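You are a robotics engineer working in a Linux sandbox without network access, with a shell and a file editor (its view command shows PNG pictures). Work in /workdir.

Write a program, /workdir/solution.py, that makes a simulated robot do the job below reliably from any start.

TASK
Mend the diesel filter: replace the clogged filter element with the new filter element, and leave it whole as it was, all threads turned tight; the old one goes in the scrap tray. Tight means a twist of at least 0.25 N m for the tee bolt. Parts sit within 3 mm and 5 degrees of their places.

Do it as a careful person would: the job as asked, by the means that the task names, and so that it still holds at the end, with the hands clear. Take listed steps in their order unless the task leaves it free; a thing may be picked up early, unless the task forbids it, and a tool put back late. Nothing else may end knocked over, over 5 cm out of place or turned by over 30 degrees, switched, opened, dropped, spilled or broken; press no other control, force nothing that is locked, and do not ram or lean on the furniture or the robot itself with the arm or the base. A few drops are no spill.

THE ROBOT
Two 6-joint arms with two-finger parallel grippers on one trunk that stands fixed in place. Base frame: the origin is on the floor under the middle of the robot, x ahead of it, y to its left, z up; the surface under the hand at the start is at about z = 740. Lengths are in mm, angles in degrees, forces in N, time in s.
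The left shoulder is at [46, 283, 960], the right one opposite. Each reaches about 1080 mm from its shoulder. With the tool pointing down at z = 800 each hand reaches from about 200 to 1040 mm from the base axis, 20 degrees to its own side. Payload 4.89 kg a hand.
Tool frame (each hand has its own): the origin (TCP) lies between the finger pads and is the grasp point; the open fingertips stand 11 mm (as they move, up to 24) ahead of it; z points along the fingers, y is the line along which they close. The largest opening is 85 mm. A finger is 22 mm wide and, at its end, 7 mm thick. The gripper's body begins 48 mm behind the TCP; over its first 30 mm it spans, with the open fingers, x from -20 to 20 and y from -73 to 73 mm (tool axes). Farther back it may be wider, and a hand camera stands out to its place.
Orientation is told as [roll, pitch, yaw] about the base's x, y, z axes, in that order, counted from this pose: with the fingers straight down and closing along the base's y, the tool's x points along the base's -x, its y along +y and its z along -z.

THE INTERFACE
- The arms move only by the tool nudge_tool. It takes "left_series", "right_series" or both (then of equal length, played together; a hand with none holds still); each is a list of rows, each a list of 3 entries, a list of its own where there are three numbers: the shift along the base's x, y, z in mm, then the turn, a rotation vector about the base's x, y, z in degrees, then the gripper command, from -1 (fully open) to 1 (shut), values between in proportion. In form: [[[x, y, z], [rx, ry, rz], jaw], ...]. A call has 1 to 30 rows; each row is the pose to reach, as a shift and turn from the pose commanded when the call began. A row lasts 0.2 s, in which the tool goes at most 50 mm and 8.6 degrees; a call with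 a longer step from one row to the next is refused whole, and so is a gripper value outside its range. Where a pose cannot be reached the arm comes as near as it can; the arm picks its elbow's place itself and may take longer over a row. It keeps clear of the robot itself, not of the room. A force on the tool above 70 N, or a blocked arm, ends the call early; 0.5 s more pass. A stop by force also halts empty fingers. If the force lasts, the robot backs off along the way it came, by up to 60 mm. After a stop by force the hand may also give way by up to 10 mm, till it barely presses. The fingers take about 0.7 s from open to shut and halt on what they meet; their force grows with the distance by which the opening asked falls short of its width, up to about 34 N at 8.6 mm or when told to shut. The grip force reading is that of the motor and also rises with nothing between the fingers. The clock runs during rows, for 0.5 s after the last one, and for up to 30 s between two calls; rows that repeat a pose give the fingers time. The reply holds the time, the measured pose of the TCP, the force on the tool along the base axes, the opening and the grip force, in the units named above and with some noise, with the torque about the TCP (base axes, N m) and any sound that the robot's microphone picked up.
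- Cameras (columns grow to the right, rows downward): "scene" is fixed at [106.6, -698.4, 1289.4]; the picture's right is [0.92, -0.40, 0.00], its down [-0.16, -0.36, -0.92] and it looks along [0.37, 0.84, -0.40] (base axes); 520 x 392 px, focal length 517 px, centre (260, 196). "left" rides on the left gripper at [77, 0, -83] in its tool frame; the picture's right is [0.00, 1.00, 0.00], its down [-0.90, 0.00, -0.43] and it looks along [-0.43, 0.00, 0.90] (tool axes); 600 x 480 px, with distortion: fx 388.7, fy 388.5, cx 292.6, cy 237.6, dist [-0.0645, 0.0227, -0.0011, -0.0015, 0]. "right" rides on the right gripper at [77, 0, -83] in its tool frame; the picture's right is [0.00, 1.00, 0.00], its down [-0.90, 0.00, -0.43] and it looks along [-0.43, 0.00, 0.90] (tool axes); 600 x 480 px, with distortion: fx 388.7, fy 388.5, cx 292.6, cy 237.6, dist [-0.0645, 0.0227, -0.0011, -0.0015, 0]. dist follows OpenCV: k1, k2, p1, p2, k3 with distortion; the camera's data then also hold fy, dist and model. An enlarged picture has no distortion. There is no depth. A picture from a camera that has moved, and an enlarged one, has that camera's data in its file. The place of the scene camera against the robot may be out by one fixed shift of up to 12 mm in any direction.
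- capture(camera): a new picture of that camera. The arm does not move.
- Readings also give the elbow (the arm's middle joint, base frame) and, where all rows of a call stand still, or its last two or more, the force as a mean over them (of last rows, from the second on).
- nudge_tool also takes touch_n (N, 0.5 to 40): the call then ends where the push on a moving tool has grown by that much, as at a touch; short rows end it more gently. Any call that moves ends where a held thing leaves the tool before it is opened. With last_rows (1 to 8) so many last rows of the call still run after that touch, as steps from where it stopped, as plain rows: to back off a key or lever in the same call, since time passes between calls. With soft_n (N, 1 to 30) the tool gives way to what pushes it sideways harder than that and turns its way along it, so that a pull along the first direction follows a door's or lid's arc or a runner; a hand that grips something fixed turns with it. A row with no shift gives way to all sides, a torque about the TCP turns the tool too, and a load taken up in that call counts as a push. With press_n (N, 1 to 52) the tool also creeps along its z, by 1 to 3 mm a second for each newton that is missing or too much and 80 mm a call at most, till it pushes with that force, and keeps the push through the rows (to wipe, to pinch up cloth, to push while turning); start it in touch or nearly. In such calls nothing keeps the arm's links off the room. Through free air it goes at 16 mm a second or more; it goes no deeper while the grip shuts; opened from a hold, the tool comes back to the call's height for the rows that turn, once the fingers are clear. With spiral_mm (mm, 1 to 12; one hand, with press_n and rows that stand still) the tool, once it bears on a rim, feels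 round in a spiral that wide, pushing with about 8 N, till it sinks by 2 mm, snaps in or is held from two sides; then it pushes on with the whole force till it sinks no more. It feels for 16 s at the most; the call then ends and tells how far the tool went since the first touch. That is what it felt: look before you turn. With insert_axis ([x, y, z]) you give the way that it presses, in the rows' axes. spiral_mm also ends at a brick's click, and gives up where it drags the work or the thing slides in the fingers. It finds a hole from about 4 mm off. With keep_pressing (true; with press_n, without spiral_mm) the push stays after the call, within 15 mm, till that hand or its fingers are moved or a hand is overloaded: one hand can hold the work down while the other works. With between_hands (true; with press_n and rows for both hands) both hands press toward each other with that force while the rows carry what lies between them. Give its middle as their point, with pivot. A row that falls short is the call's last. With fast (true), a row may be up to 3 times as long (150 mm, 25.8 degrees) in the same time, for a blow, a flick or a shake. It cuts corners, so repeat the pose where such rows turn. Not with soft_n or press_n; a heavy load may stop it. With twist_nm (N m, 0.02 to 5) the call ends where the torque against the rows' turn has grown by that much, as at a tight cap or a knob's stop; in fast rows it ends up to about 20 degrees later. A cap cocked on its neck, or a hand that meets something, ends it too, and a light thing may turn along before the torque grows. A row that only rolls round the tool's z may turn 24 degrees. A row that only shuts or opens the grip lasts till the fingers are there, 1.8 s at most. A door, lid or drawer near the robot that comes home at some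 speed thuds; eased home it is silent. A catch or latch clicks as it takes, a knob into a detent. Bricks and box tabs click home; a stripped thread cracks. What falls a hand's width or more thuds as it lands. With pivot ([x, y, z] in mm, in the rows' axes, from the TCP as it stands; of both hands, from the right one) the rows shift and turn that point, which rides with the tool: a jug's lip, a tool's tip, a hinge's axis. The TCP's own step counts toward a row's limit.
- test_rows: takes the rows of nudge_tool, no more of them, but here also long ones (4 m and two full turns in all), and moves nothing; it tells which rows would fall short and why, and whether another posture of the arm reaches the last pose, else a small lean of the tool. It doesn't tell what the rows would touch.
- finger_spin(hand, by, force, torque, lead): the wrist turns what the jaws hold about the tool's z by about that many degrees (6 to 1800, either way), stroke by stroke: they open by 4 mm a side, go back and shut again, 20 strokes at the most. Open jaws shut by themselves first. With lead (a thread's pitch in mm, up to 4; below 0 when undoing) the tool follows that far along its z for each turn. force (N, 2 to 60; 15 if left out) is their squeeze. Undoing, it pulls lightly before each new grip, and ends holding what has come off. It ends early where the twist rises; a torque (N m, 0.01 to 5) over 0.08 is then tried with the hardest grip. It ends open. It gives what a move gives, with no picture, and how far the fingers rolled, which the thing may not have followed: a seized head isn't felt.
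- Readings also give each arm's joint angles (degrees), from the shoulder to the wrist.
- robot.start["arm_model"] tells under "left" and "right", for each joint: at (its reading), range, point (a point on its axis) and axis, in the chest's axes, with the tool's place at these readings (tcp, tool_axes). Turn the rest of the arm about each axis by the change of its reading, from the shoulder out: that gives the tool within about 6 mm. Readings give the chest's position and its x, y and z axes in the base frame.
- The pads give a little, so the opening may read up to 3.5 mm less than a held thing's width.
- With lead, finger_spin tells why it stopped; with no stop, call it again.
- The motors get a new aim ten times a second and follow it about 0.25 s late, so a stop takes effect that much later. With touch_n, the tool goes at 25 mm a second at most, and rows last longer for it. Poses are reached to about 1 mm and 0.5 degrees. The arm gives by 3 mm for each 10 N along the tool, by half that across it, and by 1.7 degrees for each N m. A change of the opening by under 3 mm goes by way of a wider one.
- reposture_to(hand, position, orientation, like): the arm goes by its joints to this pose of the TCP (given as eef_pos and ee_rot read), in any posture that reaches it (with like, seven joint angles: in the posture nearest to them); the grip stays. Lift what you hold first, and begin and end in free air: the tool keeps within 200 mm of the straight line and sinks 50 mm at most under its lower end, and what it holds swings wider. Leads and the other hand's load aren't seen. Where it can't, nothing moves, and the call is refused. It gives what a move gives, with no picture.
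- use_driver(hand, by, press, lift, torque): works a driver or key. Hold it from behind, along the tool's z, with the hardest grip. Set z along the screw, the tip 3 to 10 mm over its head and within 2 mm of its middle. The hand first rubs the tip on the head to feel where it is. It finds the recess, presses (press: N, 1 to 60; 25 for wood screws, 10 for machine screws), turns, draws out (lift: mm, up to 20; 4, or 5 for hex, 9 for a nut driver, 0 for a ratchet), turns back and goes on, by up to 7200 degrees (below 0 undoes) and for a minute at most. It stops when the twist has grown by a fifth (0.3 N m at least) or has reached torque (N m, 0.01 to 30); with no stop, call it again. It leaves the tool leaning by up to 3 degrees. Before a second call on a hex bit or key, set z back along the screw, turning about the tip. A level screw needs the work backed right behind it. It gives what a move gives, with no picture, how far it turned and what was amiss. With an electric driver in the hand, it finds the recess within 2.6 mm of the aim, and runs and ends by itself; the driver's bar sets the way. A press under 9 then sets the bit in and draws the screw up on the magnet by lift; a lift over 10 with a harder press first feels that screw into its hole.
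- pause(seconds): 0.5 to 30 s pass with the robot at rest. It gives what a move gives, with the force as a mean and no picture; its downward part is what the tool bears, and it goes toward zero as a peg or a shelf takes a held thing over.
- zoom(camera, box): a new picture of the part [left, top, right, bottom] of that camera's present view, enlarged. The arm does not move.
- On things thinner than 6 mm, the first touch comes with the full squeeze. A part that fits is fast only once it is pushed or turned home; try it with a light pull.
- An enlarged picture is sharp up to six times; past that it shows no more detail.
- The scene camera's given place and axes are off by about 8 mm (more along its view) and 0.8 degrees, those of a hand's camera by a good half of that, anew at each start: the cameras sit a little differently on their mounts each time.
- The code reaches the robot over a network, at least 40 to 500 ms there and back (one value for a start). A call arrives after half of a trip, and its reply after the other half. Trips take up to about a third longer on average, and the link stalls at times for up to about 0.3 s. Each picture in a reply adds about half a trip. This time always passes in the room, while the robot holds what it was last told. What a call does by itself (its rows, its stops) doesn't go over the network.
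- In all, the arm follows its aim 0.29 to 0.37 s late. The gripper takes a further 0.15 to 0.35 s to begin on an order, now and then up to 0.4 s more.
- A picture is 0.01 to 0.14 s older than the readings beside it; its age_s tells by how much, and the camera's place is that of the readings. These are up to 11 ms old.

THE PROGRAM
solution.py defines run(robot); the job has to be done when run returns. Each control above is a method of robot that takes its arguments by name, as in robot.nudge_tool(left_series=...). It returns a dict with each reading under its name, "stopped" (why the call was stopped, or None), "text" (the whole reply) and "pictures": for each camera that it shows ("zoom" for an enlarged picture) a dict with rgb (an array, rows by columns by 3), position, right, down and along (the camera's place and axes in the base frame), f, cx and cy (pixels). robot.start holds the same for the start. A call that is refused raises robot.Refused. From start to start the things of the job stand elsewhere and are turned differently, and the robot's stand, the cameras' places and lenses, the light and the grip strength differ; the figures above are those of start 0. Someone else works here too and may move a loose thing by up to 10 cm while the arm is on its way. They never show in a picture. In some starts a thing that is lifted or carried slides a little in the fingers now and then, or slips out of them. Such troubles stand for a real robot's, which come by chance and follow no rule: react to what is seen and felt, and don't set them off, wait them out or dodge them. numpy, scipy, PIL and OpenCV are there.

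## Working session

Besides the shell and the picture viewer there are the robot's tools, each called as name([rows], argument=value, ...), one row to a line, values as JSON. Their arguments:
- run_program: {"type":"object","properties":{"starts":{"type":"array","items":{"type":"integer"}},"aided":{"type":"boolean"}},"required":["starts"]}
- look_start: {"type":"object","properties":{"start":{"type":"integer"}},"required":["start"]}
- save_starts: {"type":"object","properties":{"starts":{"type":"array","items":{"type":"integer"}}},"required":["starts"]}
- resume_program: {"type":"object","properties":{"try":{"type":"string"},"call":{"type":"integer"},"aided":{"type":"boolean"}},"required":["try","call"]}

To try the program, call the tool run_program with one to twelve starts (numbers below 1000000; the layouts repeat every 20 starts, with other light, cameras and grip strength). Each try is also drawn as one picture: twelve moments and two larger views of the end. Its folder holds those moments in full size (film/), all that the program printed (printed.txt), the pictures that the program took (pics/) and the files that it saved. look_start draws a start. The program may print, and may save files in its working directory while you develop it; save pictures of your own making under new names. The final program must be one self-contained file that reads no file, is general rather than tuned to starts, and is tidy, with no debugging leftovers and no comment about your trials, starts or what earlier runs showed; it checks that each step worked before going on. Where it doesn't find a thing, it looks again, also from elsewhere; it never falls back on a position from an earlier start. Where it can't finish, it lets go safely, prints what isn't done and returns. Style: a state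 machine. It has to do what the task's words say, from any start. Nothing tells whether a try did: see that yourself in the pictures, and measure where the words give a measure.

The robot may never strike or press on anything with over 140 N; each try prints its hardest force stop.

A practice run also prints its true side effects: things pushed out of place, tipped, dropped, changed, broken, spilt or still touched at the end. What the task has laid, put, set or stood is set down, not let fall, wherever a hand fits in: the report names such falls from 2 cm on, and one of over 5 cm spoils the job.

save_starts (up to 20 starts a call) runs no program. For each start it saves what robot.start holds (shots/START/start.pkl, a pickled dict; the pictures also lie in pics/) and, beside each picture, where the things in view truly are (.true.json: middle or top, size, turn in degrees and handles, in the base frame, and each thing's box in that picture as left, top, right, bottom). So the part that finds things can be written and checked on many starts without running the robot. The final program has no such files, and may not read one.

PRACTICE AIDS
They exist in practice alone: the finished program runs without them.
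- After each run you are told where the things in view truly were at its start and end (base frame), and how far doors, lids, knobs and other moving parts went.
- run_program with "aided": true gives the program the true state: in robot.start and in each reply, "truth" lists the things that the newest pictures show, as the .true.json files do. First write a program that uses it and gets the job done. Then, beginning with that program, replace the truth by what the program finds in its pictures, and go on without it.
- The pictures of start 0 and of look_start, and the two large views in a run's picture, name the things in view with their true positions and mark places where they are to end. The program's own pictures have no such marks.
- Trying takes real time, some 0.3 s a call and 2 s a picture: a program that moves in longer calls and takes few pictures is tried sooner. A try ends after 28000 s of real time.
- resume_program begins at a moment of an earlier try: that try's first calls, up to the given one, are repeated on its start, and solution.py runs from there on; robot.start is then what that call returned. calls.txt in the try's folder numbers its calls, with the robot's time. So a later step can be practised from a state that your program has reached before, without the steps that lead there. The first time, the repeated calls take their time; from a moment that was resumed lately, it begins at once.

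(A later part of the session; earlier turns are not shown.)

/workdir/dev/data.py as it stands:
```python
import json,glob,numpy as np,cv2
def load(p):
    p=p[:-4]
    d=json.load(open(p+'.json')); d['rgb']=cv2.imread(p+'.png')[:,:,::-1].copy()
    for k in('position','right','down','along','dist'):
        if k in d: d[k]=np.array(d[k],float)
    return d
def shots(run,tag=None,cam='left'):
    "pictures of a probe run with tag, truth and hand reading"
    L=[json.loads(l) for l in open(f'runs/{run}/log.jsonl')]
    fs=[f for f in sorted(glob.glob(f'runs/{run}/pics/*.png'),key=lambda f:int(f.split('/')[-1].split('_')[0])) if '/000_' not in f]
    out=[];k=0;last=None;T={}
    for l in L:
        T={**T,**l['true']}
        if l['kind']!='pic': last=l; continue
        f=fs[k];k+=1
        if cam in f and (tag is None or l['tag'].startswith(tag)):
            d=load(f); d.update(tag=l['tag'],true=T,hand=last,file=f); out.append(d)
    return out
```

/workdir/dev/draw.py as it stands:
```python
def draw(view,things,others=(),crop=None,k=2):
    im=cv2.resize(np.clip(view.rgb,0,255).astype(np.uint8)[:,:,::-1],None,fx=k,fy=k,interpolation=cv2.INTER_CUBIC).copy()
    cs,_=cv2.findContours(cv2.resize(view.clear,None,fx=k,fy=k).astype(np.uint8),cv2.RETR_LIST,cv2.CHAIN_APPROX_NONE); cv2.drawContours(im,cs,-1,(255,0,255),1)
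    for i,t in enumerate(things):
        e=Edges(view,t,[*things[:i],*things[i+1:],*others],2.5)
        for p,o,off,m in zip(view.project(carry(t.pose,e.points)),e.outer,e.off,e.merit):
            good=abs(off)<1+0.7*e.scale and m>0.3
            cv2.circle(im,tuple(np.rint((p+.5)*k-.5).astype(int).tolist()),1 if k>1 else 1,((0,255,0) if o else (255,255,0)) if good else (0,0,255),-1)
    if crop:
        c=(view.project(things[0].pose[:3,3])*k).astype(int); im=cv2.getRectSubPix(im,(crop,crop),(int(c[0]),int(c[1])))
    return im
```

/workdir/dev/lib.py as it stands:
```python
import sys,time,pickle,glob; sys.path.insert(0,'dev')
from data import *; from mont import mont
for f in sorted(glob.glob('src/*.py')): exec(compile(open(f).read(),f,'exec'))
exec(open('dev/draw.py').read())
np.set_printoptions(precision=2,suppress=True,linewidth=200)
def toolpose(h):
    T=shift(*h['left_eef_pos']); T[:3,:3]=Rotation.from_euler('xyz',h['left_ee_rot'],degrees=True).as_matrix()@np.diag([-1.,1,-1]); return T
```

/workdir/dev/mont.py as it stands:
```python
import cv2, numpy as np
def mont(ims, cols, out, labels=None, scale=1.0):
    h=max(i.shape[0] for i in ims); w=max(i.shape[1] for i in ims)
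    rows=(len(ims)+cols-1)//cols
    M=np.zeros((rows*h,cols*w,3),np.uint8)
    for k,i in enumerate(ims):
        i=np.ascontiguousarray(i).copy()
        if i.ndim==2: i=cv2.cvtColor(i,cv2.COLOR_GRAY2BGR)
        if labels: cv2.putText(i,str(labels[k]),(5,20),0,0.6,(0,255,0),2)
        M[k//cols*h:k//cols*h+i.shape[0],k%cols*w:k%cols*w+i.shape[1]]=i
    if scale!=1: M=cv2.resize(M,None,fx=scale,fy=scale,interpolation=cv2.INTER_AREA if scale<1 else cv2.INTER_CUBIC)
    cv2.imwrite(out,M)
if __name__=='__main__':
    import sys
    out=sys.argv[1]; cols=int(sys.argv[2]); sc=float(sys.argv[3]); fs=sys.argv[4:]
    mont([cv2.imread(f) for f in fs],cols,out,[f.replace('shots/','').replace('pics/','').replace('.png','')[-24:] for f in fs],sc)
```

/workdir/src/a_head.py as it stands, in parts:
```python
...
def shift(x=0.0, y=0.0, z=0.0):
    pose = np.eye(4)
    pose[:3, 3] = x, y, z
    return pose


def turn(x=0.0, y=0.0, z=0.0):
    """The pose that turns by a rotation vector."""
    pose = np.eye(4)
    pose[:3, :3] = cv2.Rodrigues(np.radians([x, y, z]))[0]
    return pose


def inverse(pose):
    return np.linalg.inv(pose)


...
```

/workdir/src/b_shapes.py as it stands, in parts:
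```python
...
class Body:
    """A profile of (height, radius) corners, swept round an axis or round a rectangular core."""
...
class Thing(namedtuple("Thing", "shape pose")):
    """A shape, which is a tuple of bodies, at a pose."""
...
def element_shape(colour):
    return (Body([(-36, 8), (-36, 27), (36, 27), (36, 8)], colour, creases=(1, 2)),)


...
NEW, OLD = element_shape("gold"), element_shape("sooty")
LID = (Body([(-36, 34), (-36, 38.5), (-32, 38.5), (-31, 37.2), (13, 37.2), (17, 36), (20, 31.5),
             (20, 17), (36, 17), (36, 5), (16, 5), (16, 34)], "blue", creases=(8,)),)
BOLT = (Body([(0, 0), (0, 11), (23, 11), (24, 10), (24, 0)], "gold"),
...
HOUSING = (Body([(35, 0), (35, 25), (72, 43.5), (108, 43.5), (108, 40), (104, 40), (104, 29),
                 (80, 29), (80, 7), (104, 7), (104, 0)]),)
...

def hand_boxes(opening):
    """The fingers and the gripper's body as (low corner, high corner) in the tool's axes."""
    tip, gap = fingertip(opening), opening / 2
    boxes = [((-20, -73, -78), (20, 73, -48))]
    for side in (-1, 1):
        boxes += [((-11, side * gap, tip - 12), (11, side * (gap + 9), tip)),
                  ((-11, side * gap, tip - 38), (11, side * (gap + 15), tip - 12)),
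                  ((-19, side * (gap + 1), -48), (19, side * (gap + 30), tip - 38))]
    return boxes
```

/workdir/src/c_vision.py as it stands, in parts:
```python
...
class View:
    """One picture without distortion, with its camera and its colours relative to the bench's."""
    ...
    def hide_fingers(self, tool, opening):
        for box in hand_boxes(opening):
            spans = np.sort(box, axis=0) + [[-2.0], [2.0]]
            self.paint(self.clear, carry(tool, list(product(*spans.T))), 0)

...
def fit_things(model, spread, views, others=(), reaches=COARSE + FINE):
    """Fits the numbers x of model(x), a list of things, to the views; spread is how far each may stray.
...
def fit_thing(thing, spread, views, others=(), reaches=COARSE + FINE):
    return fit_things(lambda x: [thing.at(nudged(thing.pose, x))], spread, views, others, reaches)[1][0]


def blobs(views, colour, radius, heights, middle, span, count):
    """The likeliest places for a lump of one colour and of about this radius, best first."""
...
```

```bash
cd /workdir && python dev/mont.py view/a.png 3 1.0 start0/pics/000_scene.png start0/pics/000_left.png start0/pics/000_right.png && python - <<'E'
import pickle
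d=pickle.load(open('shots/0/start.pkl','rb'))
print(d.keys())
print(d['arm_model']['left'])
print({k:(v if k!='rgb' else None) for k,v in d['pictures']['left'].items()})
E
ls shots/0 shots/0/pics; cat shots/0/pics/000_scene.true.json | head -c 2500; nproc
```

```text
dict_keys(['stopped', 'text', 'time', 'left_eef_pos', 'left_ee_rot', 'left_ft_force', 'left_wrist_torque', 'left_opening', 'left_finger_force', 'left_joint angles', 'left_elbow', 'right_eef_pos', 'right_ee_rot', 'right_ft_force', 'right_wrist_torque', 'right_opening', 'right_finger_force', 'right_joint angles', 'right_elbow', 'chest position', 'chest axes', 'pictures', 'arm_model'])
{'at': [5.84, -3.83, 0.0, 90.19, 86.36, 90.0, 5.84], 'range': [[-170.0, 170.0], [-95.0, 112.0], [0.0, 0.0], [2.0, 164.0], [-66.0, 273.0], [-170.0, 170.0], [-175.0, 175.0]], 'point': [[60.0, 420.0, 0.0], [46.0, 282.7, 0.0], [46.0, 282.7, 0.0], [31.1, 415.9, 424.1], [420.2, 376.1, 448.9], [407.3, 249.8, 448.9], [506.8, 239.6, 348.9]], 'axis': [[0.0, 0.0, -1.0], [0.1018, 0.9948, 0.0], [0.0, 0.0, 0.0], [0.1018, 0.9948, 0.0], [-0.1018, -0.9948, 0.0], [0.9948, -0.1018, 0.0], [0.0, 0.0001, 1.0]], 'slides': [False, False, False, False, False, False, False], 'tcp': [506.8, 239.6, 206.9], 'tool_axes': [[-1.0, 0.0, 0.0], [0.0, 1.0, -0.0001], [0.0, -0.0001, -1.0]]}
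{'position': array([ 429.8,  239.3, 1249.3]), 'right': array([-3.e-04,  1.e+00,  4.e-04]), 'down': array([9.028e-01, 1.000e-04, 4.302e-01]), 'along': array([ 4.302e-01,  5.000e-04, -9.028e-01]), 'f': 388.7, 'cx': 292.6, 'cy': 237.6, 'fy': 388.5, 'dist': array([-0.0645,  0.0227, -0.0011, -0.0015,  0.    ]), 'model': 'radial', 'age_s': 0.046, 'rgb': None}
shots/0:
pics
start.pkl

shots/0/pics:
000_left.json
000_left.png
000_left.true.json
000_right.json
000_right.png
000_right.true.json
000_scene.json
000_scene.png
000_scene.true.json
{"time_s": 0.0, "things": [{"name": "new filter element", "centre": [445.0, -117.0, 776.0], "size": [54.0, 54.0, 72.0], "yaw": 174.0, "tilt": 0, "foot_top_z": [740.0, 812.0], "box": [296, 291, 332, 348]}, {"name": "filter lid", "centre": [470.0, 90.0, 880.0], "size": [77.0, 77.0, 72.0], "yaw": -90.0, "tilt": 0, "foot_top_z": [844.0, 916.0], "box": [254, 188, 295, 232]}, {"name": "tee bolt", "centre": [470.0, 90.0, 887.0], "size": [54.0, 22.0, 106.0], "yaw": -90.0, "tilt": 0, "foot_top_z": [834.0, 940.0], "box": [267, 174, 284, 192]}, {"name": "scrap tray", "top": [320.0, -65.0, 744.0], "size": [114.0, 114.0], "yaw": -90.0}, {"name": "yellow plug", "centre": [448.0, -187.0, 748.0], "size": [16.0, 16.0, 55.0], "yaw": -90.0, "tilt": 90, "foot_top_z": [740.0, 756.0], "box": [321, 351, 354, 369]}, {"name": "yellow plug", "centre": [448.0, -283.0, 748.0], "size": [16.0, 16.0, 55.0], "yaw": -90.0, "tilt": 90, "foot_top_z": [740.0, 756.0]}, {"name": "red plug", "centre": [448.0, -352.0, 748.0], "size": [16.0, 16.0, 55.0], "yaw": -90.0, "tilt": 90, "foot_top_z": [740.0, 756.0]}, {"name": "wiring chart", "centre": [726.0, -400.0, 873.0], "size": [420.0, 178.0, 265.0], "yaw": -90.0, "tilt": 0, "foot_top_z": [740.0, 1005.0], "box": [454, 200, 520, 355]},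 {"name": "yellow lead", "centre": [335.0, -235.0, 743.0], "corners": [[286.0, -196.0, 742.0], [278.0, -269.0, 742.0], [423.0, -283.0, 748.0], [423.0, -187.0, 748.0]], "top_z": 748.0, "box": [244, 364, 322, 392]}, {"name": "scrap tray", "centre": [320.0, -65.0, 752.0], "size": [120.0, 120.0, 25.0], "yaw": -90.0, "tilt": 0, "foot_top_z": [740.0, 765.0], "box": [185, 298, 277, 368]}, {"name": "leaflet", "centre": [728.0, 96.0, 873.0], "size": [420.0, 193.0, 265.0], "yaw": -90.0, "tilt": 0, "foot_top_z": [740.0, 1005.0], "box": [297, 103, 498, 298]}, {"name": "red plug", "centre": [448.0, -448.0, 748.0], "size": [16.0, 16.0, 55.0], "yaw": -90.0, "tilt": 90, "foot_top_z": [740.0, 756.0]}]}2
```

View /workdir/view/a.png

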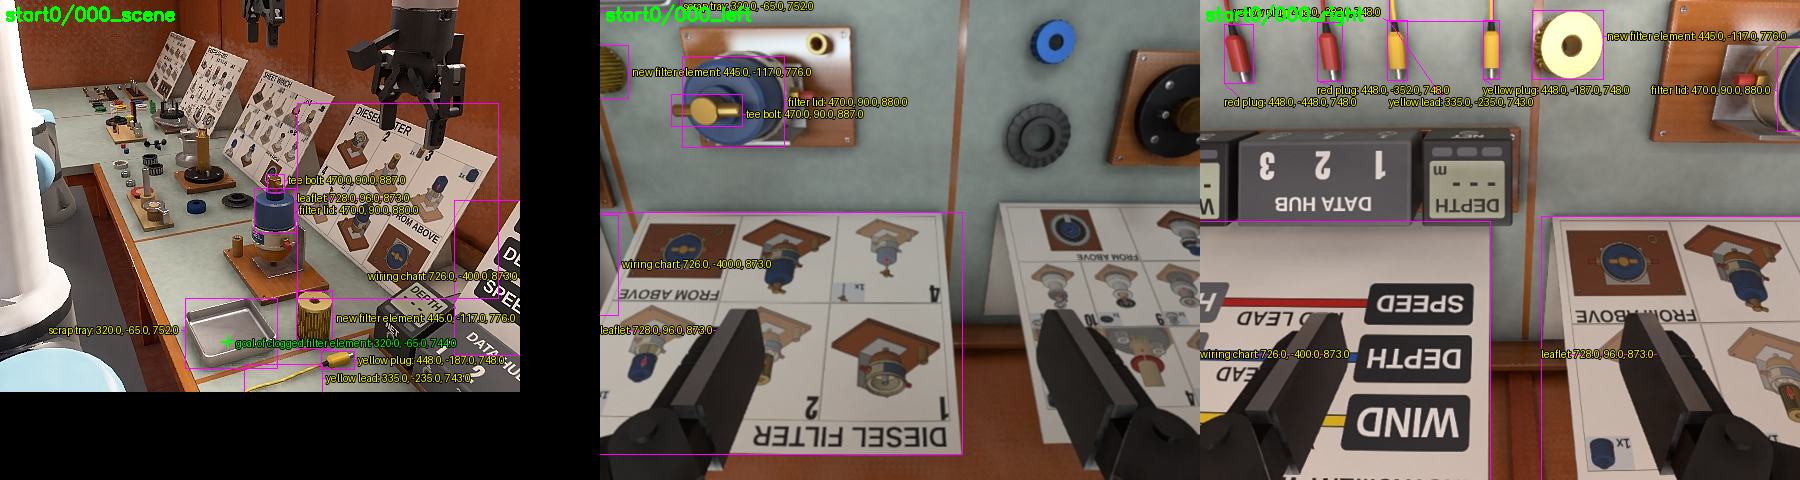

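```bash
cd /workdir && python - <<'E'
import re
s=open('src/b_shapes.py').read()
s=s.replace('''LID = (Body([(-36, 34), (-36, 38.5), (-32, 38.5), (-31, 37.2), (13, 37.2), (17, 36), (20, 31.5),
             (20, 17), (36, 17), (36, 5), (16, 5), (16, 34)], "blue", creases=(8,)),)''','''LID = (Body([(-36, 0), (-36, 38.5), (-32, 38.5), (-31, 37.2), (13, 37.2), (17, 36), (20, 31.5),
             (20, 17), (36, 17), (36, 0)], "blue", creases=(8,)),)''')
open('src/b_shapes.py','w').write(s)
E
cat > dev/t_start.py <<'E'
exec(open('dev/lib.py').read())
for s in range(20):
    t0=time.time()
    st=pickle.load(open(f'shots/{s}/start.pkl','rb'))
    T={o['name']:o for o in json.load(open(f'shots/{s}/pics/000_scene.true.json'))['things']}
    F=np.array(T['filter lid']['centre'])
    v=View(st['pictures']['scene'])
    b=blobs([v],'blue',36,[880],(550,0),450,5)
    fs=[fit_thing(Thing(LID,shift(*p)),[30,30,0,0,0,0],[v],[Thing(HOUSING,shift(*p[:2],740))]) for p in b]
    print(s,[( (p-F)[:2].round().tolist(),(f.thing.pose[:2,3]-F[:2]).round().tolist(),round(f.support,2)) for p,f in zip(b,fs)],round(time.time()-t0,1))
E
python dev/t_start.py; ls runs/010_start10 | head -20; cat runs/010_start10/printed.txt | tail -5
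```

```text
0 [([10.0, 10.0], [22.0, 30.0], np.float64(0.78))] 0.1
1 [([0.0, 0.0], [11.0, 19.0], np.float64(0.81))] 0.1
2 [([20.0, -20.0], [34.0, -40.0], np.float64(0.5))] 0.1
3 [([-5.0, 15.0], [8.0, 45.0], np.float64(0.88))] 0.2
4 [([-15.0, -5.0], [-2.0, 13.0], np.float64(0.84))] 0.1
5 [([-5.0, 0.0], [11.0, 25.0], np.float64(0.72))] 0.2
6 [([-30.0, -35.0], [-21.0, -22.0], np.float64(0.51))] 0.1
7 [([-20.0, -5.0], [-8.0, -27.0], np.float64(0.81))] 0.1
8 [([-10.0, -30.0], [-3.0, -19.0], np.float64(0.61))] 0.1
9 [([25.0, 40.0], [6.0, -6.0], np.float64(0.22))] 0.1
10 [([10.0, 0.0], [19.0, -16.0], np.float64(0.84))] 0.1
11 [([5.0, -25.0], [13.0, 4.0], np.float64(0.67))] 0.1
12 [([-35.0, -25.0], [-23.0, -6.0], np.float64(0.66))] 0.1
13 [([-20.0, -10.0], [-23.0, -15.0], np.float64(0.26))] 0.1
14 [([15.0, 5.0], [30.0, -20.0], np.float64(0.89))] 0.1
15 [([15.0, 15.0], [5.0, -10.0], np.float64(0.27))] 0.1
16 [([-35.0, -35.0], [-22.0, -16.0], np.float64(0.64))] 0.1
17 [([-10.0, 0.0], [1.0, 24.0], np.float64(0.87))] 0.1
18 [([-15.0, -35.0], [2.0, -9.0], np.float64(0.6))] 0.1
19 [([5.0, -25.0], [12.0, -42.0], np.float64(0.82))] 0.1
calls.txt
film
film.png
log.jsonl
pics
printed.txt
solution.py
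strokes 14
LOST held lid stopped in row 9 (left hand): the held thing left the tool; the commanded pose is now the measured one
```

```bash
cd /workdir && cat >> dev/lib.py <<'E'
def views(s,tag):
    m,tone=pickle.load(open('dev/mounts2.pkl','rb'))[s]; out=[]
    for p in shots(f'010_start{s}',tag):
        v=View(p,tone); v.pose=v.told@shift(*m[:3])@turn(*m[3:]); v.tool=toolpose(p['hand']); v.hide_fingers(v.tool,p['hand']['left_opening']); v.true=p['true']; v.tag=p['tag']; out.append(v)
    return out
def foot(s):
    F=shots(f'010_start{s}','cal')[0]['true']['lid'][0]; return shift(F[0],F[1],740)
E
cat > dev/t_see.py <<'E'
exec(open('dev/lib.py').read())
name=sys.argv[1]; shape={'new':NEW,'old':OLD,'lid':LID}[name]; ims=[]
rng=np.random.default_rng(0)
for s in range(1,13):
    fixed=[Thing(HOUSING,foot(s)),Thing(FITTINGS,foot(s))]; out=[]
    for v in views(s,'see '+name):
        c=np.array(v.true[name][0]); others=fixed+[Thing(TRAY,shift(*v.true['tray'][0][:2],740))]
        f=fit_thing(Thing(shape,shift(*(c+[*rng.normal(0,4,2),0]))),[15,15,0,0,0,0],[v],others)
        out.append(f"{(f.thing.pose[:2,3]-c[:2]).round(1)} {f.support:.2f}/{f.shown:.2f}")
        if f.support<0.7 and len(ims)<15: ims.append(draw(v,[f.thing],others,None,1))
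    print(s,' | '.join(out))
if ims: mont(ims,3,'view/a.png')
E
for n in new old lid; do echo $n; python dev/t_see.py $n; cp view/a.png view/$n.png; done
```

```text
new
1 [0.1 0.3] 0.94/1.00 | [-0.5 -0.2] 0.99/1.00 | [-0.9  0.4] 0.86/0.83
2 [ 0.8 -0.9] 0.87/1.00 | [ 0.4 -0.3] 0.99/1.00 | [-1.1  0.2] 0.80/0.84
3 
4 [-0.1  0.1] 0.77/1.00 | [-0.4 -0.4] 0.76/1.00 | [-1.8  0.6] 0.82/0.82
5 [0.7 0.2] 0.68/1.00 | [0.1 0.5] 0.99/1.00 | [ 0.6 -0. ] 0.55/0.87
6 [0.4 0.1] 0.90/1.00 | [-0.  -0.1] 0.98/1.00 | [-1.5 -0.1] 0.71/0.83
7 [ 0.5 -0.1] 0.87/1.00 | [0.3 0.6] 0.97/1.00 | [-1.1 -0.4] 0.76/0.84
8 [ 0.3 -0.4] 0.95/1.00 | [ 0.4 -0.6] 0.96/1.00 | [-1.5 -0.4] 0.86/0.83
9 [ 0.3 -0.3] 0.91/1.00 | [-0.4 -0.2] 0.88/1.00 | [-0.1  0.2] 0.79/0.83
10 [ 0.9 -0.5] 0.77/1.00 | [ 0.6 -1. ] 0.89/1.00 | [-1.8 -0.1] 0.87/0.82
11 [ 0.7 -0.8] 0.90/1.00 | [-0.3 -0.3] 0.92/0.80 | [-0. -0.] 0.82/0.86
12 [0.6 0.2] 0.72/1.00 | [0.2 0.1] 0.84/1.00 | [-1.   0.1] 0.86/0.82
old
1 [-0.5 -0.2] 0.50/0.84 | [-0.1 -0.2] 0.96/1.00
2 [-0.8  0.2] 0.61/0.85 | [0.6 0.2] 0.82/1.00
3 
4 [-1.1 -0.1] 0.57/0.83 | [0.9 0.1] 0.80/1.00
5 [-1.1 -0.2] 0.47/0.82 | [ 1.1 -0.1] 0.91/1.00
6 [-1.2  0. ] 0.48/0.83 | [-0.4 -0. ] 0.99/1.00
7 [-1.5 -0.5] 0.52/0.83 | [-0.2 -0.9] 0.88/1.00
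8 [-0.6 -0.4] 0.41/0.85 | [-0.   0.2] 0.83/1.00
9 [-1.2 -0.2] 0.38/0.82 | [0.5 0.1] 0.85/1.00
10 [-0.9 -0.2] 0.50/0.84 | [-0.  -0.8] 0.87/1.00
11 [-0.9 -0.2] 0.58/0.84 | [ 0.8 -0.8] 0.85/1.00
12 [-1.  -0.1] 0.55/0.83 | [ 0.7 -0.5] 0.90/1.00
lid
1 [ 0.1 -1.4] 0.89/0.98 | [-0.4  0.2] 0.85/0.98 | [-0.4  0.4] 0.89/0.99
2 [ 0.1 -0.1] 0.79/0.98 | [-0.1 -0.5] 0.92/0.99 | [-0.  -0.7] 0.91/0.99 | [ 1.5 -1.3] 0.81/0.98
3 [ 0.7 -0.8] 0.90/0.98
4 [ 0.1 -0.1] 0.80/0.98 | [ 0.1 -0.2] 0.92/0.99 | [ 0.1 -0. ] 0.91/1.00 | [-0.   0.5] 0.76/1.00
5 [ 0.6 -0.2] 0.94/0.99 | [-0.2 -0.2] 0.94/0.98 | [ 0.1 -0.2] 0.90/0.99 | [ 1.  -0.2] 0.99/0.99
6 [ 0.5 -0.5] 0.89/0.99 | [-0.2 -0.6] 0.93/0.99 | [-0.  -0.4] 0.90/0.98 | [ 0.7 -0.8] 0.89/0.98
7 [ 0.4 -0.3] 0.73/1.00 | [-0.3 -0.2] 0.88/0.98 | [-0.4 -0.1] 0.88/0.99 | [ 0.1 -1.3] 0.76/0.99
8 [ 0.4 -0.6] 0.92/0.99 | [0.6 0. ] 0.84/0.99 | [0.4 0.1] 0.88/1.00 | [ 0.5 -0.6] 0.88/0.99
9 [ 0.2 -0.5] 0.92/0.99 | [-0.1  0.2] 0.89/0.98 | [0.1 0.4] 0.89/0.98 | [ 0.1 -0.8] 0.79/0.98
10 [ 0.7 -1.2] 0.85/0.98 | [ 0.9 -0.8] 0.93/0.98 | [ 1.  -0.6] 0.88/0.99
11 [ 0.6 -1.2] 0.72/0.99 | [ 0. -0.] 0.93/0.98 | [0.3 0. ] 0.93/0.99 | [ 0.2 -1.3] 0.72/0.99
12 [ 0.2 -0.3] 0.76/0.98 | [ 0.  -0.4] 0.92/0.98 | [ 0.  -0.5] 0.89/0.99 | [ 0.4 -0. ] 0.86/0.99
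```

View /workdir/view/old.png

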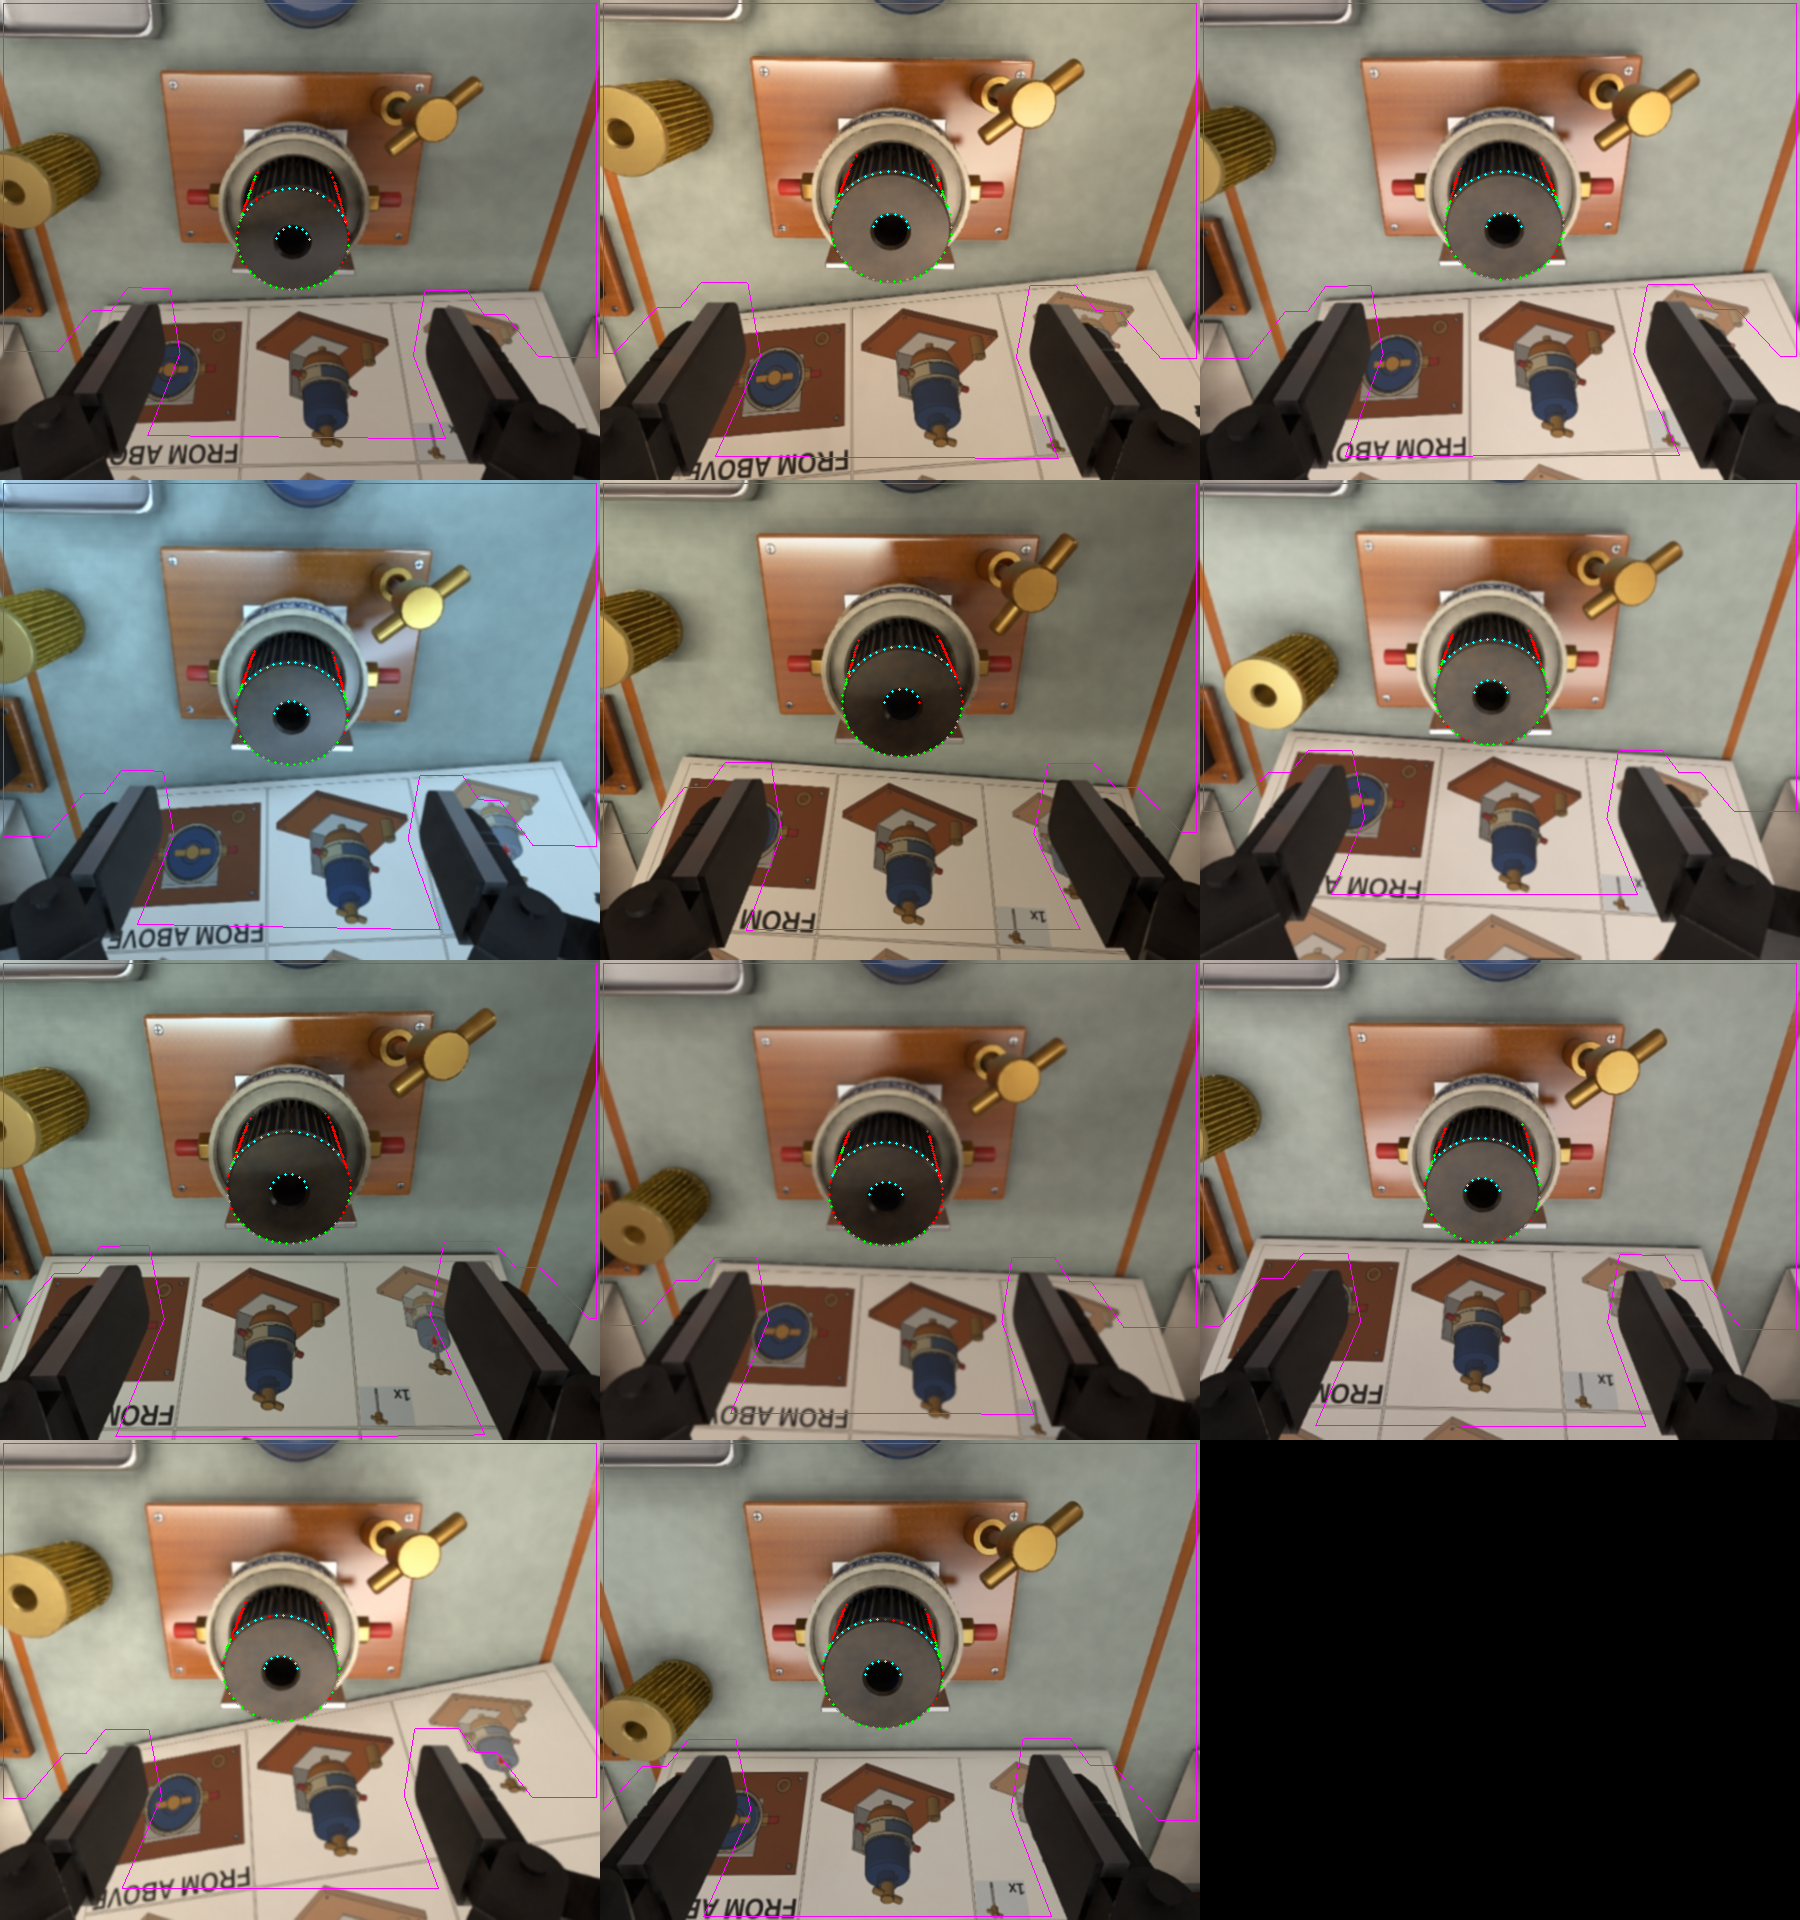

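```bash
cd /workdir && cat > dev/t_held.py <<'E'
exec(open('dev/lib.py').read())
name=sys.argv[1]; shape={'new':NEW,'old':OLD,'lid':LID,'bolt':BOLT}[name]; ims=[]
rng=np.random.default_rng(0); E=[]
for s in range(1,13):
    fixed=[Thing(HOUSING,foot(s)),Thing(FITTINGS,foot(s))]; out=[]
    for k,v in enumerate(views(s,'held '+name)):
        c=np.array(v.true[name][0]); others=fixed+[Thing(TRAY,shift(*v.true['tray'][0][:2],740))]
        g=inverse(v.tool)@shift(*c); g=shift(rng.normal(0,1),0,-abs(rng.normal(0,4)))@g
        x,(f,)=fit_things(lambda x:[Thing(shape,v.tool@shift(*x[:3])@turn(*x[3:])@g)],[3,1,8,1,4],[v],others,(7,5,3,2,1.2,1,0.7))
        e=(f.thing.pose[:3,3]-c)@v.tool[:3,:3]; a=np.degrees(f.thing.pose[:3,2]@v.tool[:3,:2]); E.append([*e,*a,f.support])
        out.append(f"{e.round(1)} {a.round(1)} t{v.true[name][2]} {f.support:.2f}")
        if k==1 and s in (1,2,5,6,8,12): ims.append(draw(v,[f.thing],others,None,2)[380:960,300:900])
    if len(sys.argv)>2: print(s,' | '.join(out))
print(np.mean(E,0),np.std(E,0),np.min(E,0),np.max(E,0))
if ims: mont(ims,3,'view/a.png')
E
python dev/t_held.py old v;python dev/t_held.py lid; python dev/t_held.py new v
```

```text
1 [ 0.5  0.9 -0.6] [3.2 0.1] t0 0.46 | [ 0.8 -0.3 -0.6] [3.  0.3] t0 0.66 | [0.2 0.3 0.1] [0.3 0.2] t0 0.98
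2 [ 6.  -1.7 -5. ] [0.3 1.7] t0 0.52 | [-0.3 -0.7  0.5] [0.6 0.3] t1 0.74 | [0.1 0.4 0.4] [0.6 0.4] t0 0.91
3 
4 [-3.   1.   2.7] [ 2.4 -0.9] t0 0.53 | [-0.2 -0.   1.4] [0.5 0.1] t0 0.64 | [0.1 0.5 1.7] [ 0.5 -0. ] t0 0.94
5 [-1.  -0.4  1.7] [0.7 0.2] t0 0.18 | [-1.1 -0.3  1.5] [-0.7  0.1] t0 0.58 | [-0.1 -0.1  1.3] [0.4 0.3] t0 0.88
6 [ 1.2  0.2 -0.5] [ 2.6 -0.2] t0 0.28 | [ 0.5 -0.2  0.2] [0.5 0.2] t0 0.65 | [-0.2 -0.5  0.8] [0.4 0. ] t0 1.00
7 [ 4.5 -2.5 -1.6] [-2.8  1.9] t0 0.45 | [-1.  -0.1  2.2] [-0.6  0. ] t0 0.69 | [-0.8 -0.5  1.4] [0.3 0.1] t0 0.94
8 [ 4.8 -1.8 -3.5] [0.9 1.4] t0 0.47 | [ 0.3  0.3 -0.1] [3.1 0.3] t0 0.59 | [ 0.1  0.  -0.3] [0.4 0.1] t0 0.98
9 [ 8.3 -0.9 -4.7] [-0.7  0.2] t0 0.58 | [-1.1  0.2  1.2] [ 1.1 -0. ] t1 0.57 | [-0.2  0.3  0.7] [ 0.7 -0.2] t0 0.86
10 [-0.2 -0.3  0.7] [3.2 0.2] t0 0.44 | [-0.  -0.   0.2] [2.6 0.3] t1 0.71 | [-1.  -0.2  1.1] [0.3 0.2] t0 0.93
11 [-0.6 -0.8  1.1] [ 0.6 -0.1] t0 0.42 | [-0.1 -0.2  0.8] [ 0.2 -0.1] t0 0.61 | [-0.7 -0.2  0.5] [ 0.2 -0. ] t0 0.89
12 [-0.3  0.1  1.2] [0.3 0.1] t0 0.43 | [ 0.1 -0.1  1. ] [ 0.4 -0. ] t0 0.77 | [-0.5  0.1  0.6] [ 0.4 -0.1] t0 0.98
[ 0.46 -0.22  0.24  0.78  0.21  0.67] [2.2  0.69 1.7  1.27 0.52 0.22] [-2.96 -2.45 -4.96 -2.77 -0.91  0.18] [8.28 1.   2.69 3.22 1.91 1.  ]
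[-0.07 -0.01 -1.19  0.35  0.03  0.81] [0.71 0.33 1.55 0.8  0.24 0.12] [-2.36 -0.77 -9.1  -0.85 -0.31  0.48] [1.07 0.69 0.56 2.68 0.61 1.  ]
1 [ 0.1 -0.2  0.2] [0.5 0.1] t0 0.98 | [-0.9  0.   0.9] [-0.8  0. ] t0 1.00 | [0.2 0.3 0.2] [ 0.3 -0.1] t0 0.98
2 [-0.9  0.2  0.2] [0.5 0.2] t0 1.00 | [-0.6 -0.   0.5] [-0.6  0.1] t0 0.98 | [-0.2  0.3 -0. ] [0.6 0.1] t0 0.98
3 
4 [-0.6  0.4  1.6] [-0.7  0.1] t0 0.95 | [-0.9 -0.4  2.2] [-0.7  0.1] t0 0.93 | [-0.5 -0.2  1.5] [-0.7 -0.1] t0 0.98
5 [-1.9  0.2  1.8] [-0.8 -0.2] t0 1.00 | [-1.4  0.5  2.5] [-0.7 -0.2] t0 0.89 | [-0.6 -0.4  1. ] [ 0.5 -0.1] t0 1.00
6 [ 1.3 -0.3 -0.7] [ 2.4 -0. ] t0 0.98 | [-0.3  0.6  0.5] [-0.7  0.1] t0 1.00 | [ 0.2 -0.1  0.7] [ 0.3 -0.1] t0 1.00
7 [-2.  -0.2  2.4] [-0.8 -0. ] t0 0.99 | [-1.9 -0.   1.7] [-0.5 -0. ] t0 0.89 | [-0.5 -0.3  2. ] [-0.5 -0.1] t0 1.00
8 [-0.5 -0.   0.1] [0.5 0. ] t0 1.00 | [-1.2 -0.1  0.6] [-0.8 -0.1] t0 1.00 | [-2.9  0.2  1.8] [-5.5 -0.1] t0 1.00
9 [-0.7 -0.5  0.9] [0.6 0.4] t0 1.00 | [-1.  -0.4  1.6] [-0.6  0.2] t1 1.00 | [0.3 0.  0.7] [ 0.6 -0.1] t0 0.98
10 [-1.   0.1  1.5] [-0.3 -0.1] t0 0.98 | [-1.8  0.5  2. ] [-0.1  0. ] t1 0.96 | [-1.4  0.2  1.4] [-0.3 -0.1] t1 0.98
11 [-0.9 -0.7  1. ] [-0.7  0.3] t0 0.98 | [-1.8 -0.5  1.1] [-0.5  0.4] t1 1.00 | [-0.7 -0.1  1.3] [-0.5  0.2] t0 0.96
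12 [-0.8 -0.5  1.4] [-1.2  0.6] t0 1.00 | [-1.4  0.2  1.8] [-1.1  0.5] t1 0.97 | [-0.5 -0.2  1.4] [-1.1  0.4] t1 0.98
[-0.84 -0.03  1.15 -0.41  0.07  0.98] [0.81 0.33 0.74 1.16 0.21 0.03] [-2.91 -0.67 -0.69 -5.48 -0.24  0.89] [1.33 0.64 2.45 2.4  0.61 1.  ]
```

View /workdir/view/a.png

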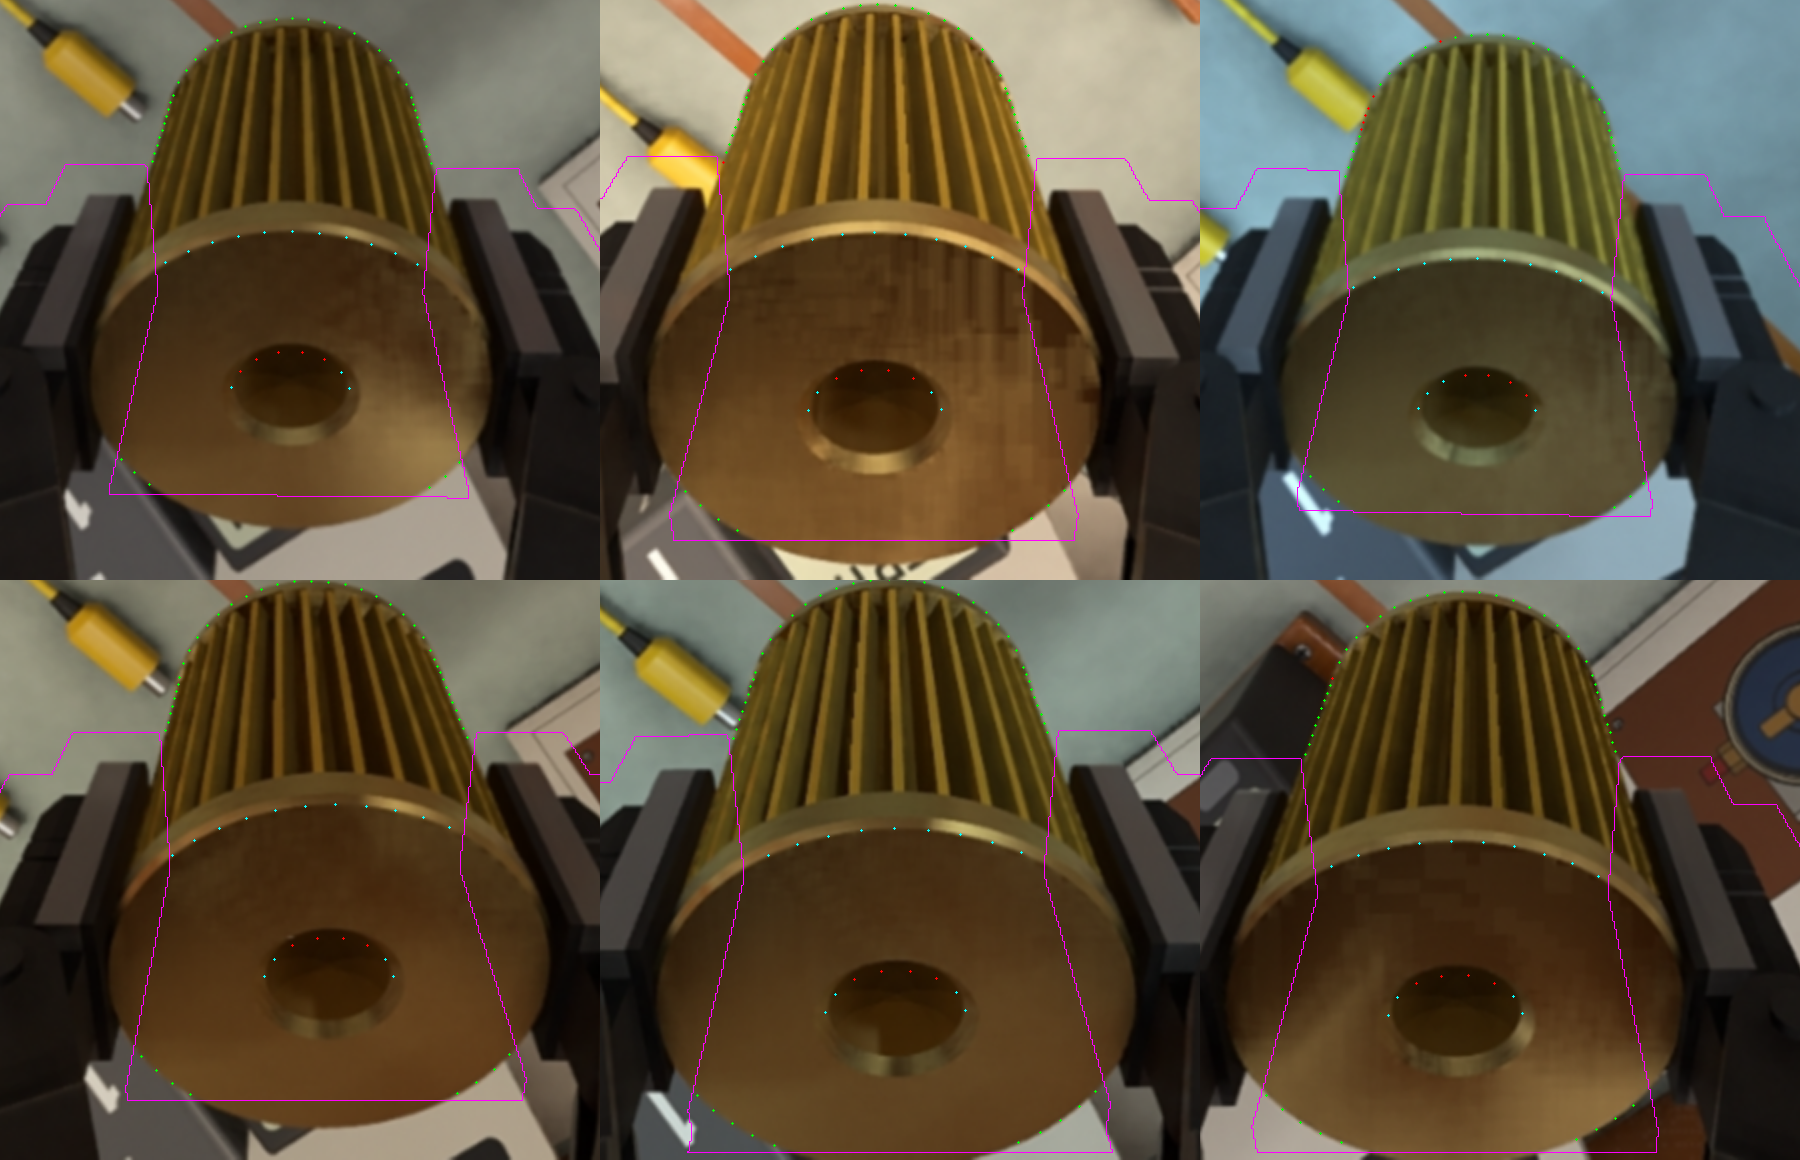

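```bash
cd /workdir && python - <<'E'
s=open('src/b_shapes.py').read()
s=s.replace('''    return (Body([(-36, 8), (-36, 27), (36, 27), (36, 8)], colour, creases=(1, 2)),)''','''    return (Body([(-36, 9.3), (-36, 26), (-35, 27), (35, 27), (36, 26), (36, 9.3)], colour, creases=CR),)''')
open('src/b_shapes.py','w').write(s)
s=open('src/c_vision.py').read()
s=s.replace("for box in hand_boxes(opening):\n            spans = np.sort(box, axis=0) + [[-2.0], [2.0]]","for box in finger_boxes(opening):\n            spans = np.sort(box, axis=0) + [[-0.7], [0.7]]")
open('src/c_vision.py','w').write(s)
s=open('src/b_shapes.py').read()
s=s.replace('''def hand_boxes(opening):
    """The fingers and the gripper's body as (low corner, high corner) in the tool's axes."""''','''def finger_boxes(opening):
    """The fingers and their links as pairs of opposite corners in the tool's axes."""''').replace("boxes = [((-20, -73, -78), (20, 73, -48))]","boxes = []")
open('src/b_shapes.py','w').write(s)
E
for cr in "()" "(1,4)" ; do echo $cr; for n in new old; do python -c "
import sys; sys.argv=['x','$n']; CR=$cr
exec(open('dev/t_held.py').read())"; done; done
```

```text
()
[-0.3  -0.01 -0.05 -0.5   0.11  0.98] [0.58 0.32 0.62 0.42 0.22 0.02] [-1.93 -0.76 -1.04 -2.02 -0.26  0.92] [0.53 0.63 1.02 0.05 0.6  1.  ]
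[-0.85  0.01  0.33 -0.3   0.04  0.73] [0.88 0.38 0.83 0.61 0.28 0.19] [-4.31 -0.72 -0.9  -1.92 -0.84  0.42] [0.33 0.84 3.19 1.36 0.37 1.  ]
(1,4)
[ 0.11 -0.01 -0.37  0.11  0.08  0.98] [0.55 0.31 0.59 0.98 0.26 0.02] [-1.45 -0.58 -1.38 -4.11 -0.38  0.9 ] [0.99 0.62 0.84 0.98 0.64 1.  ]
[-0.05  0.   -0.23  0.66  0.09  0.73] [1.66 0.38 1.28 0.62 0.28 0.19] [-3.37 -0.67 -5.75 -0.36 -0.83  0.38] [8.11 0.83 2.54 2.24 0.79 1.  ]
```

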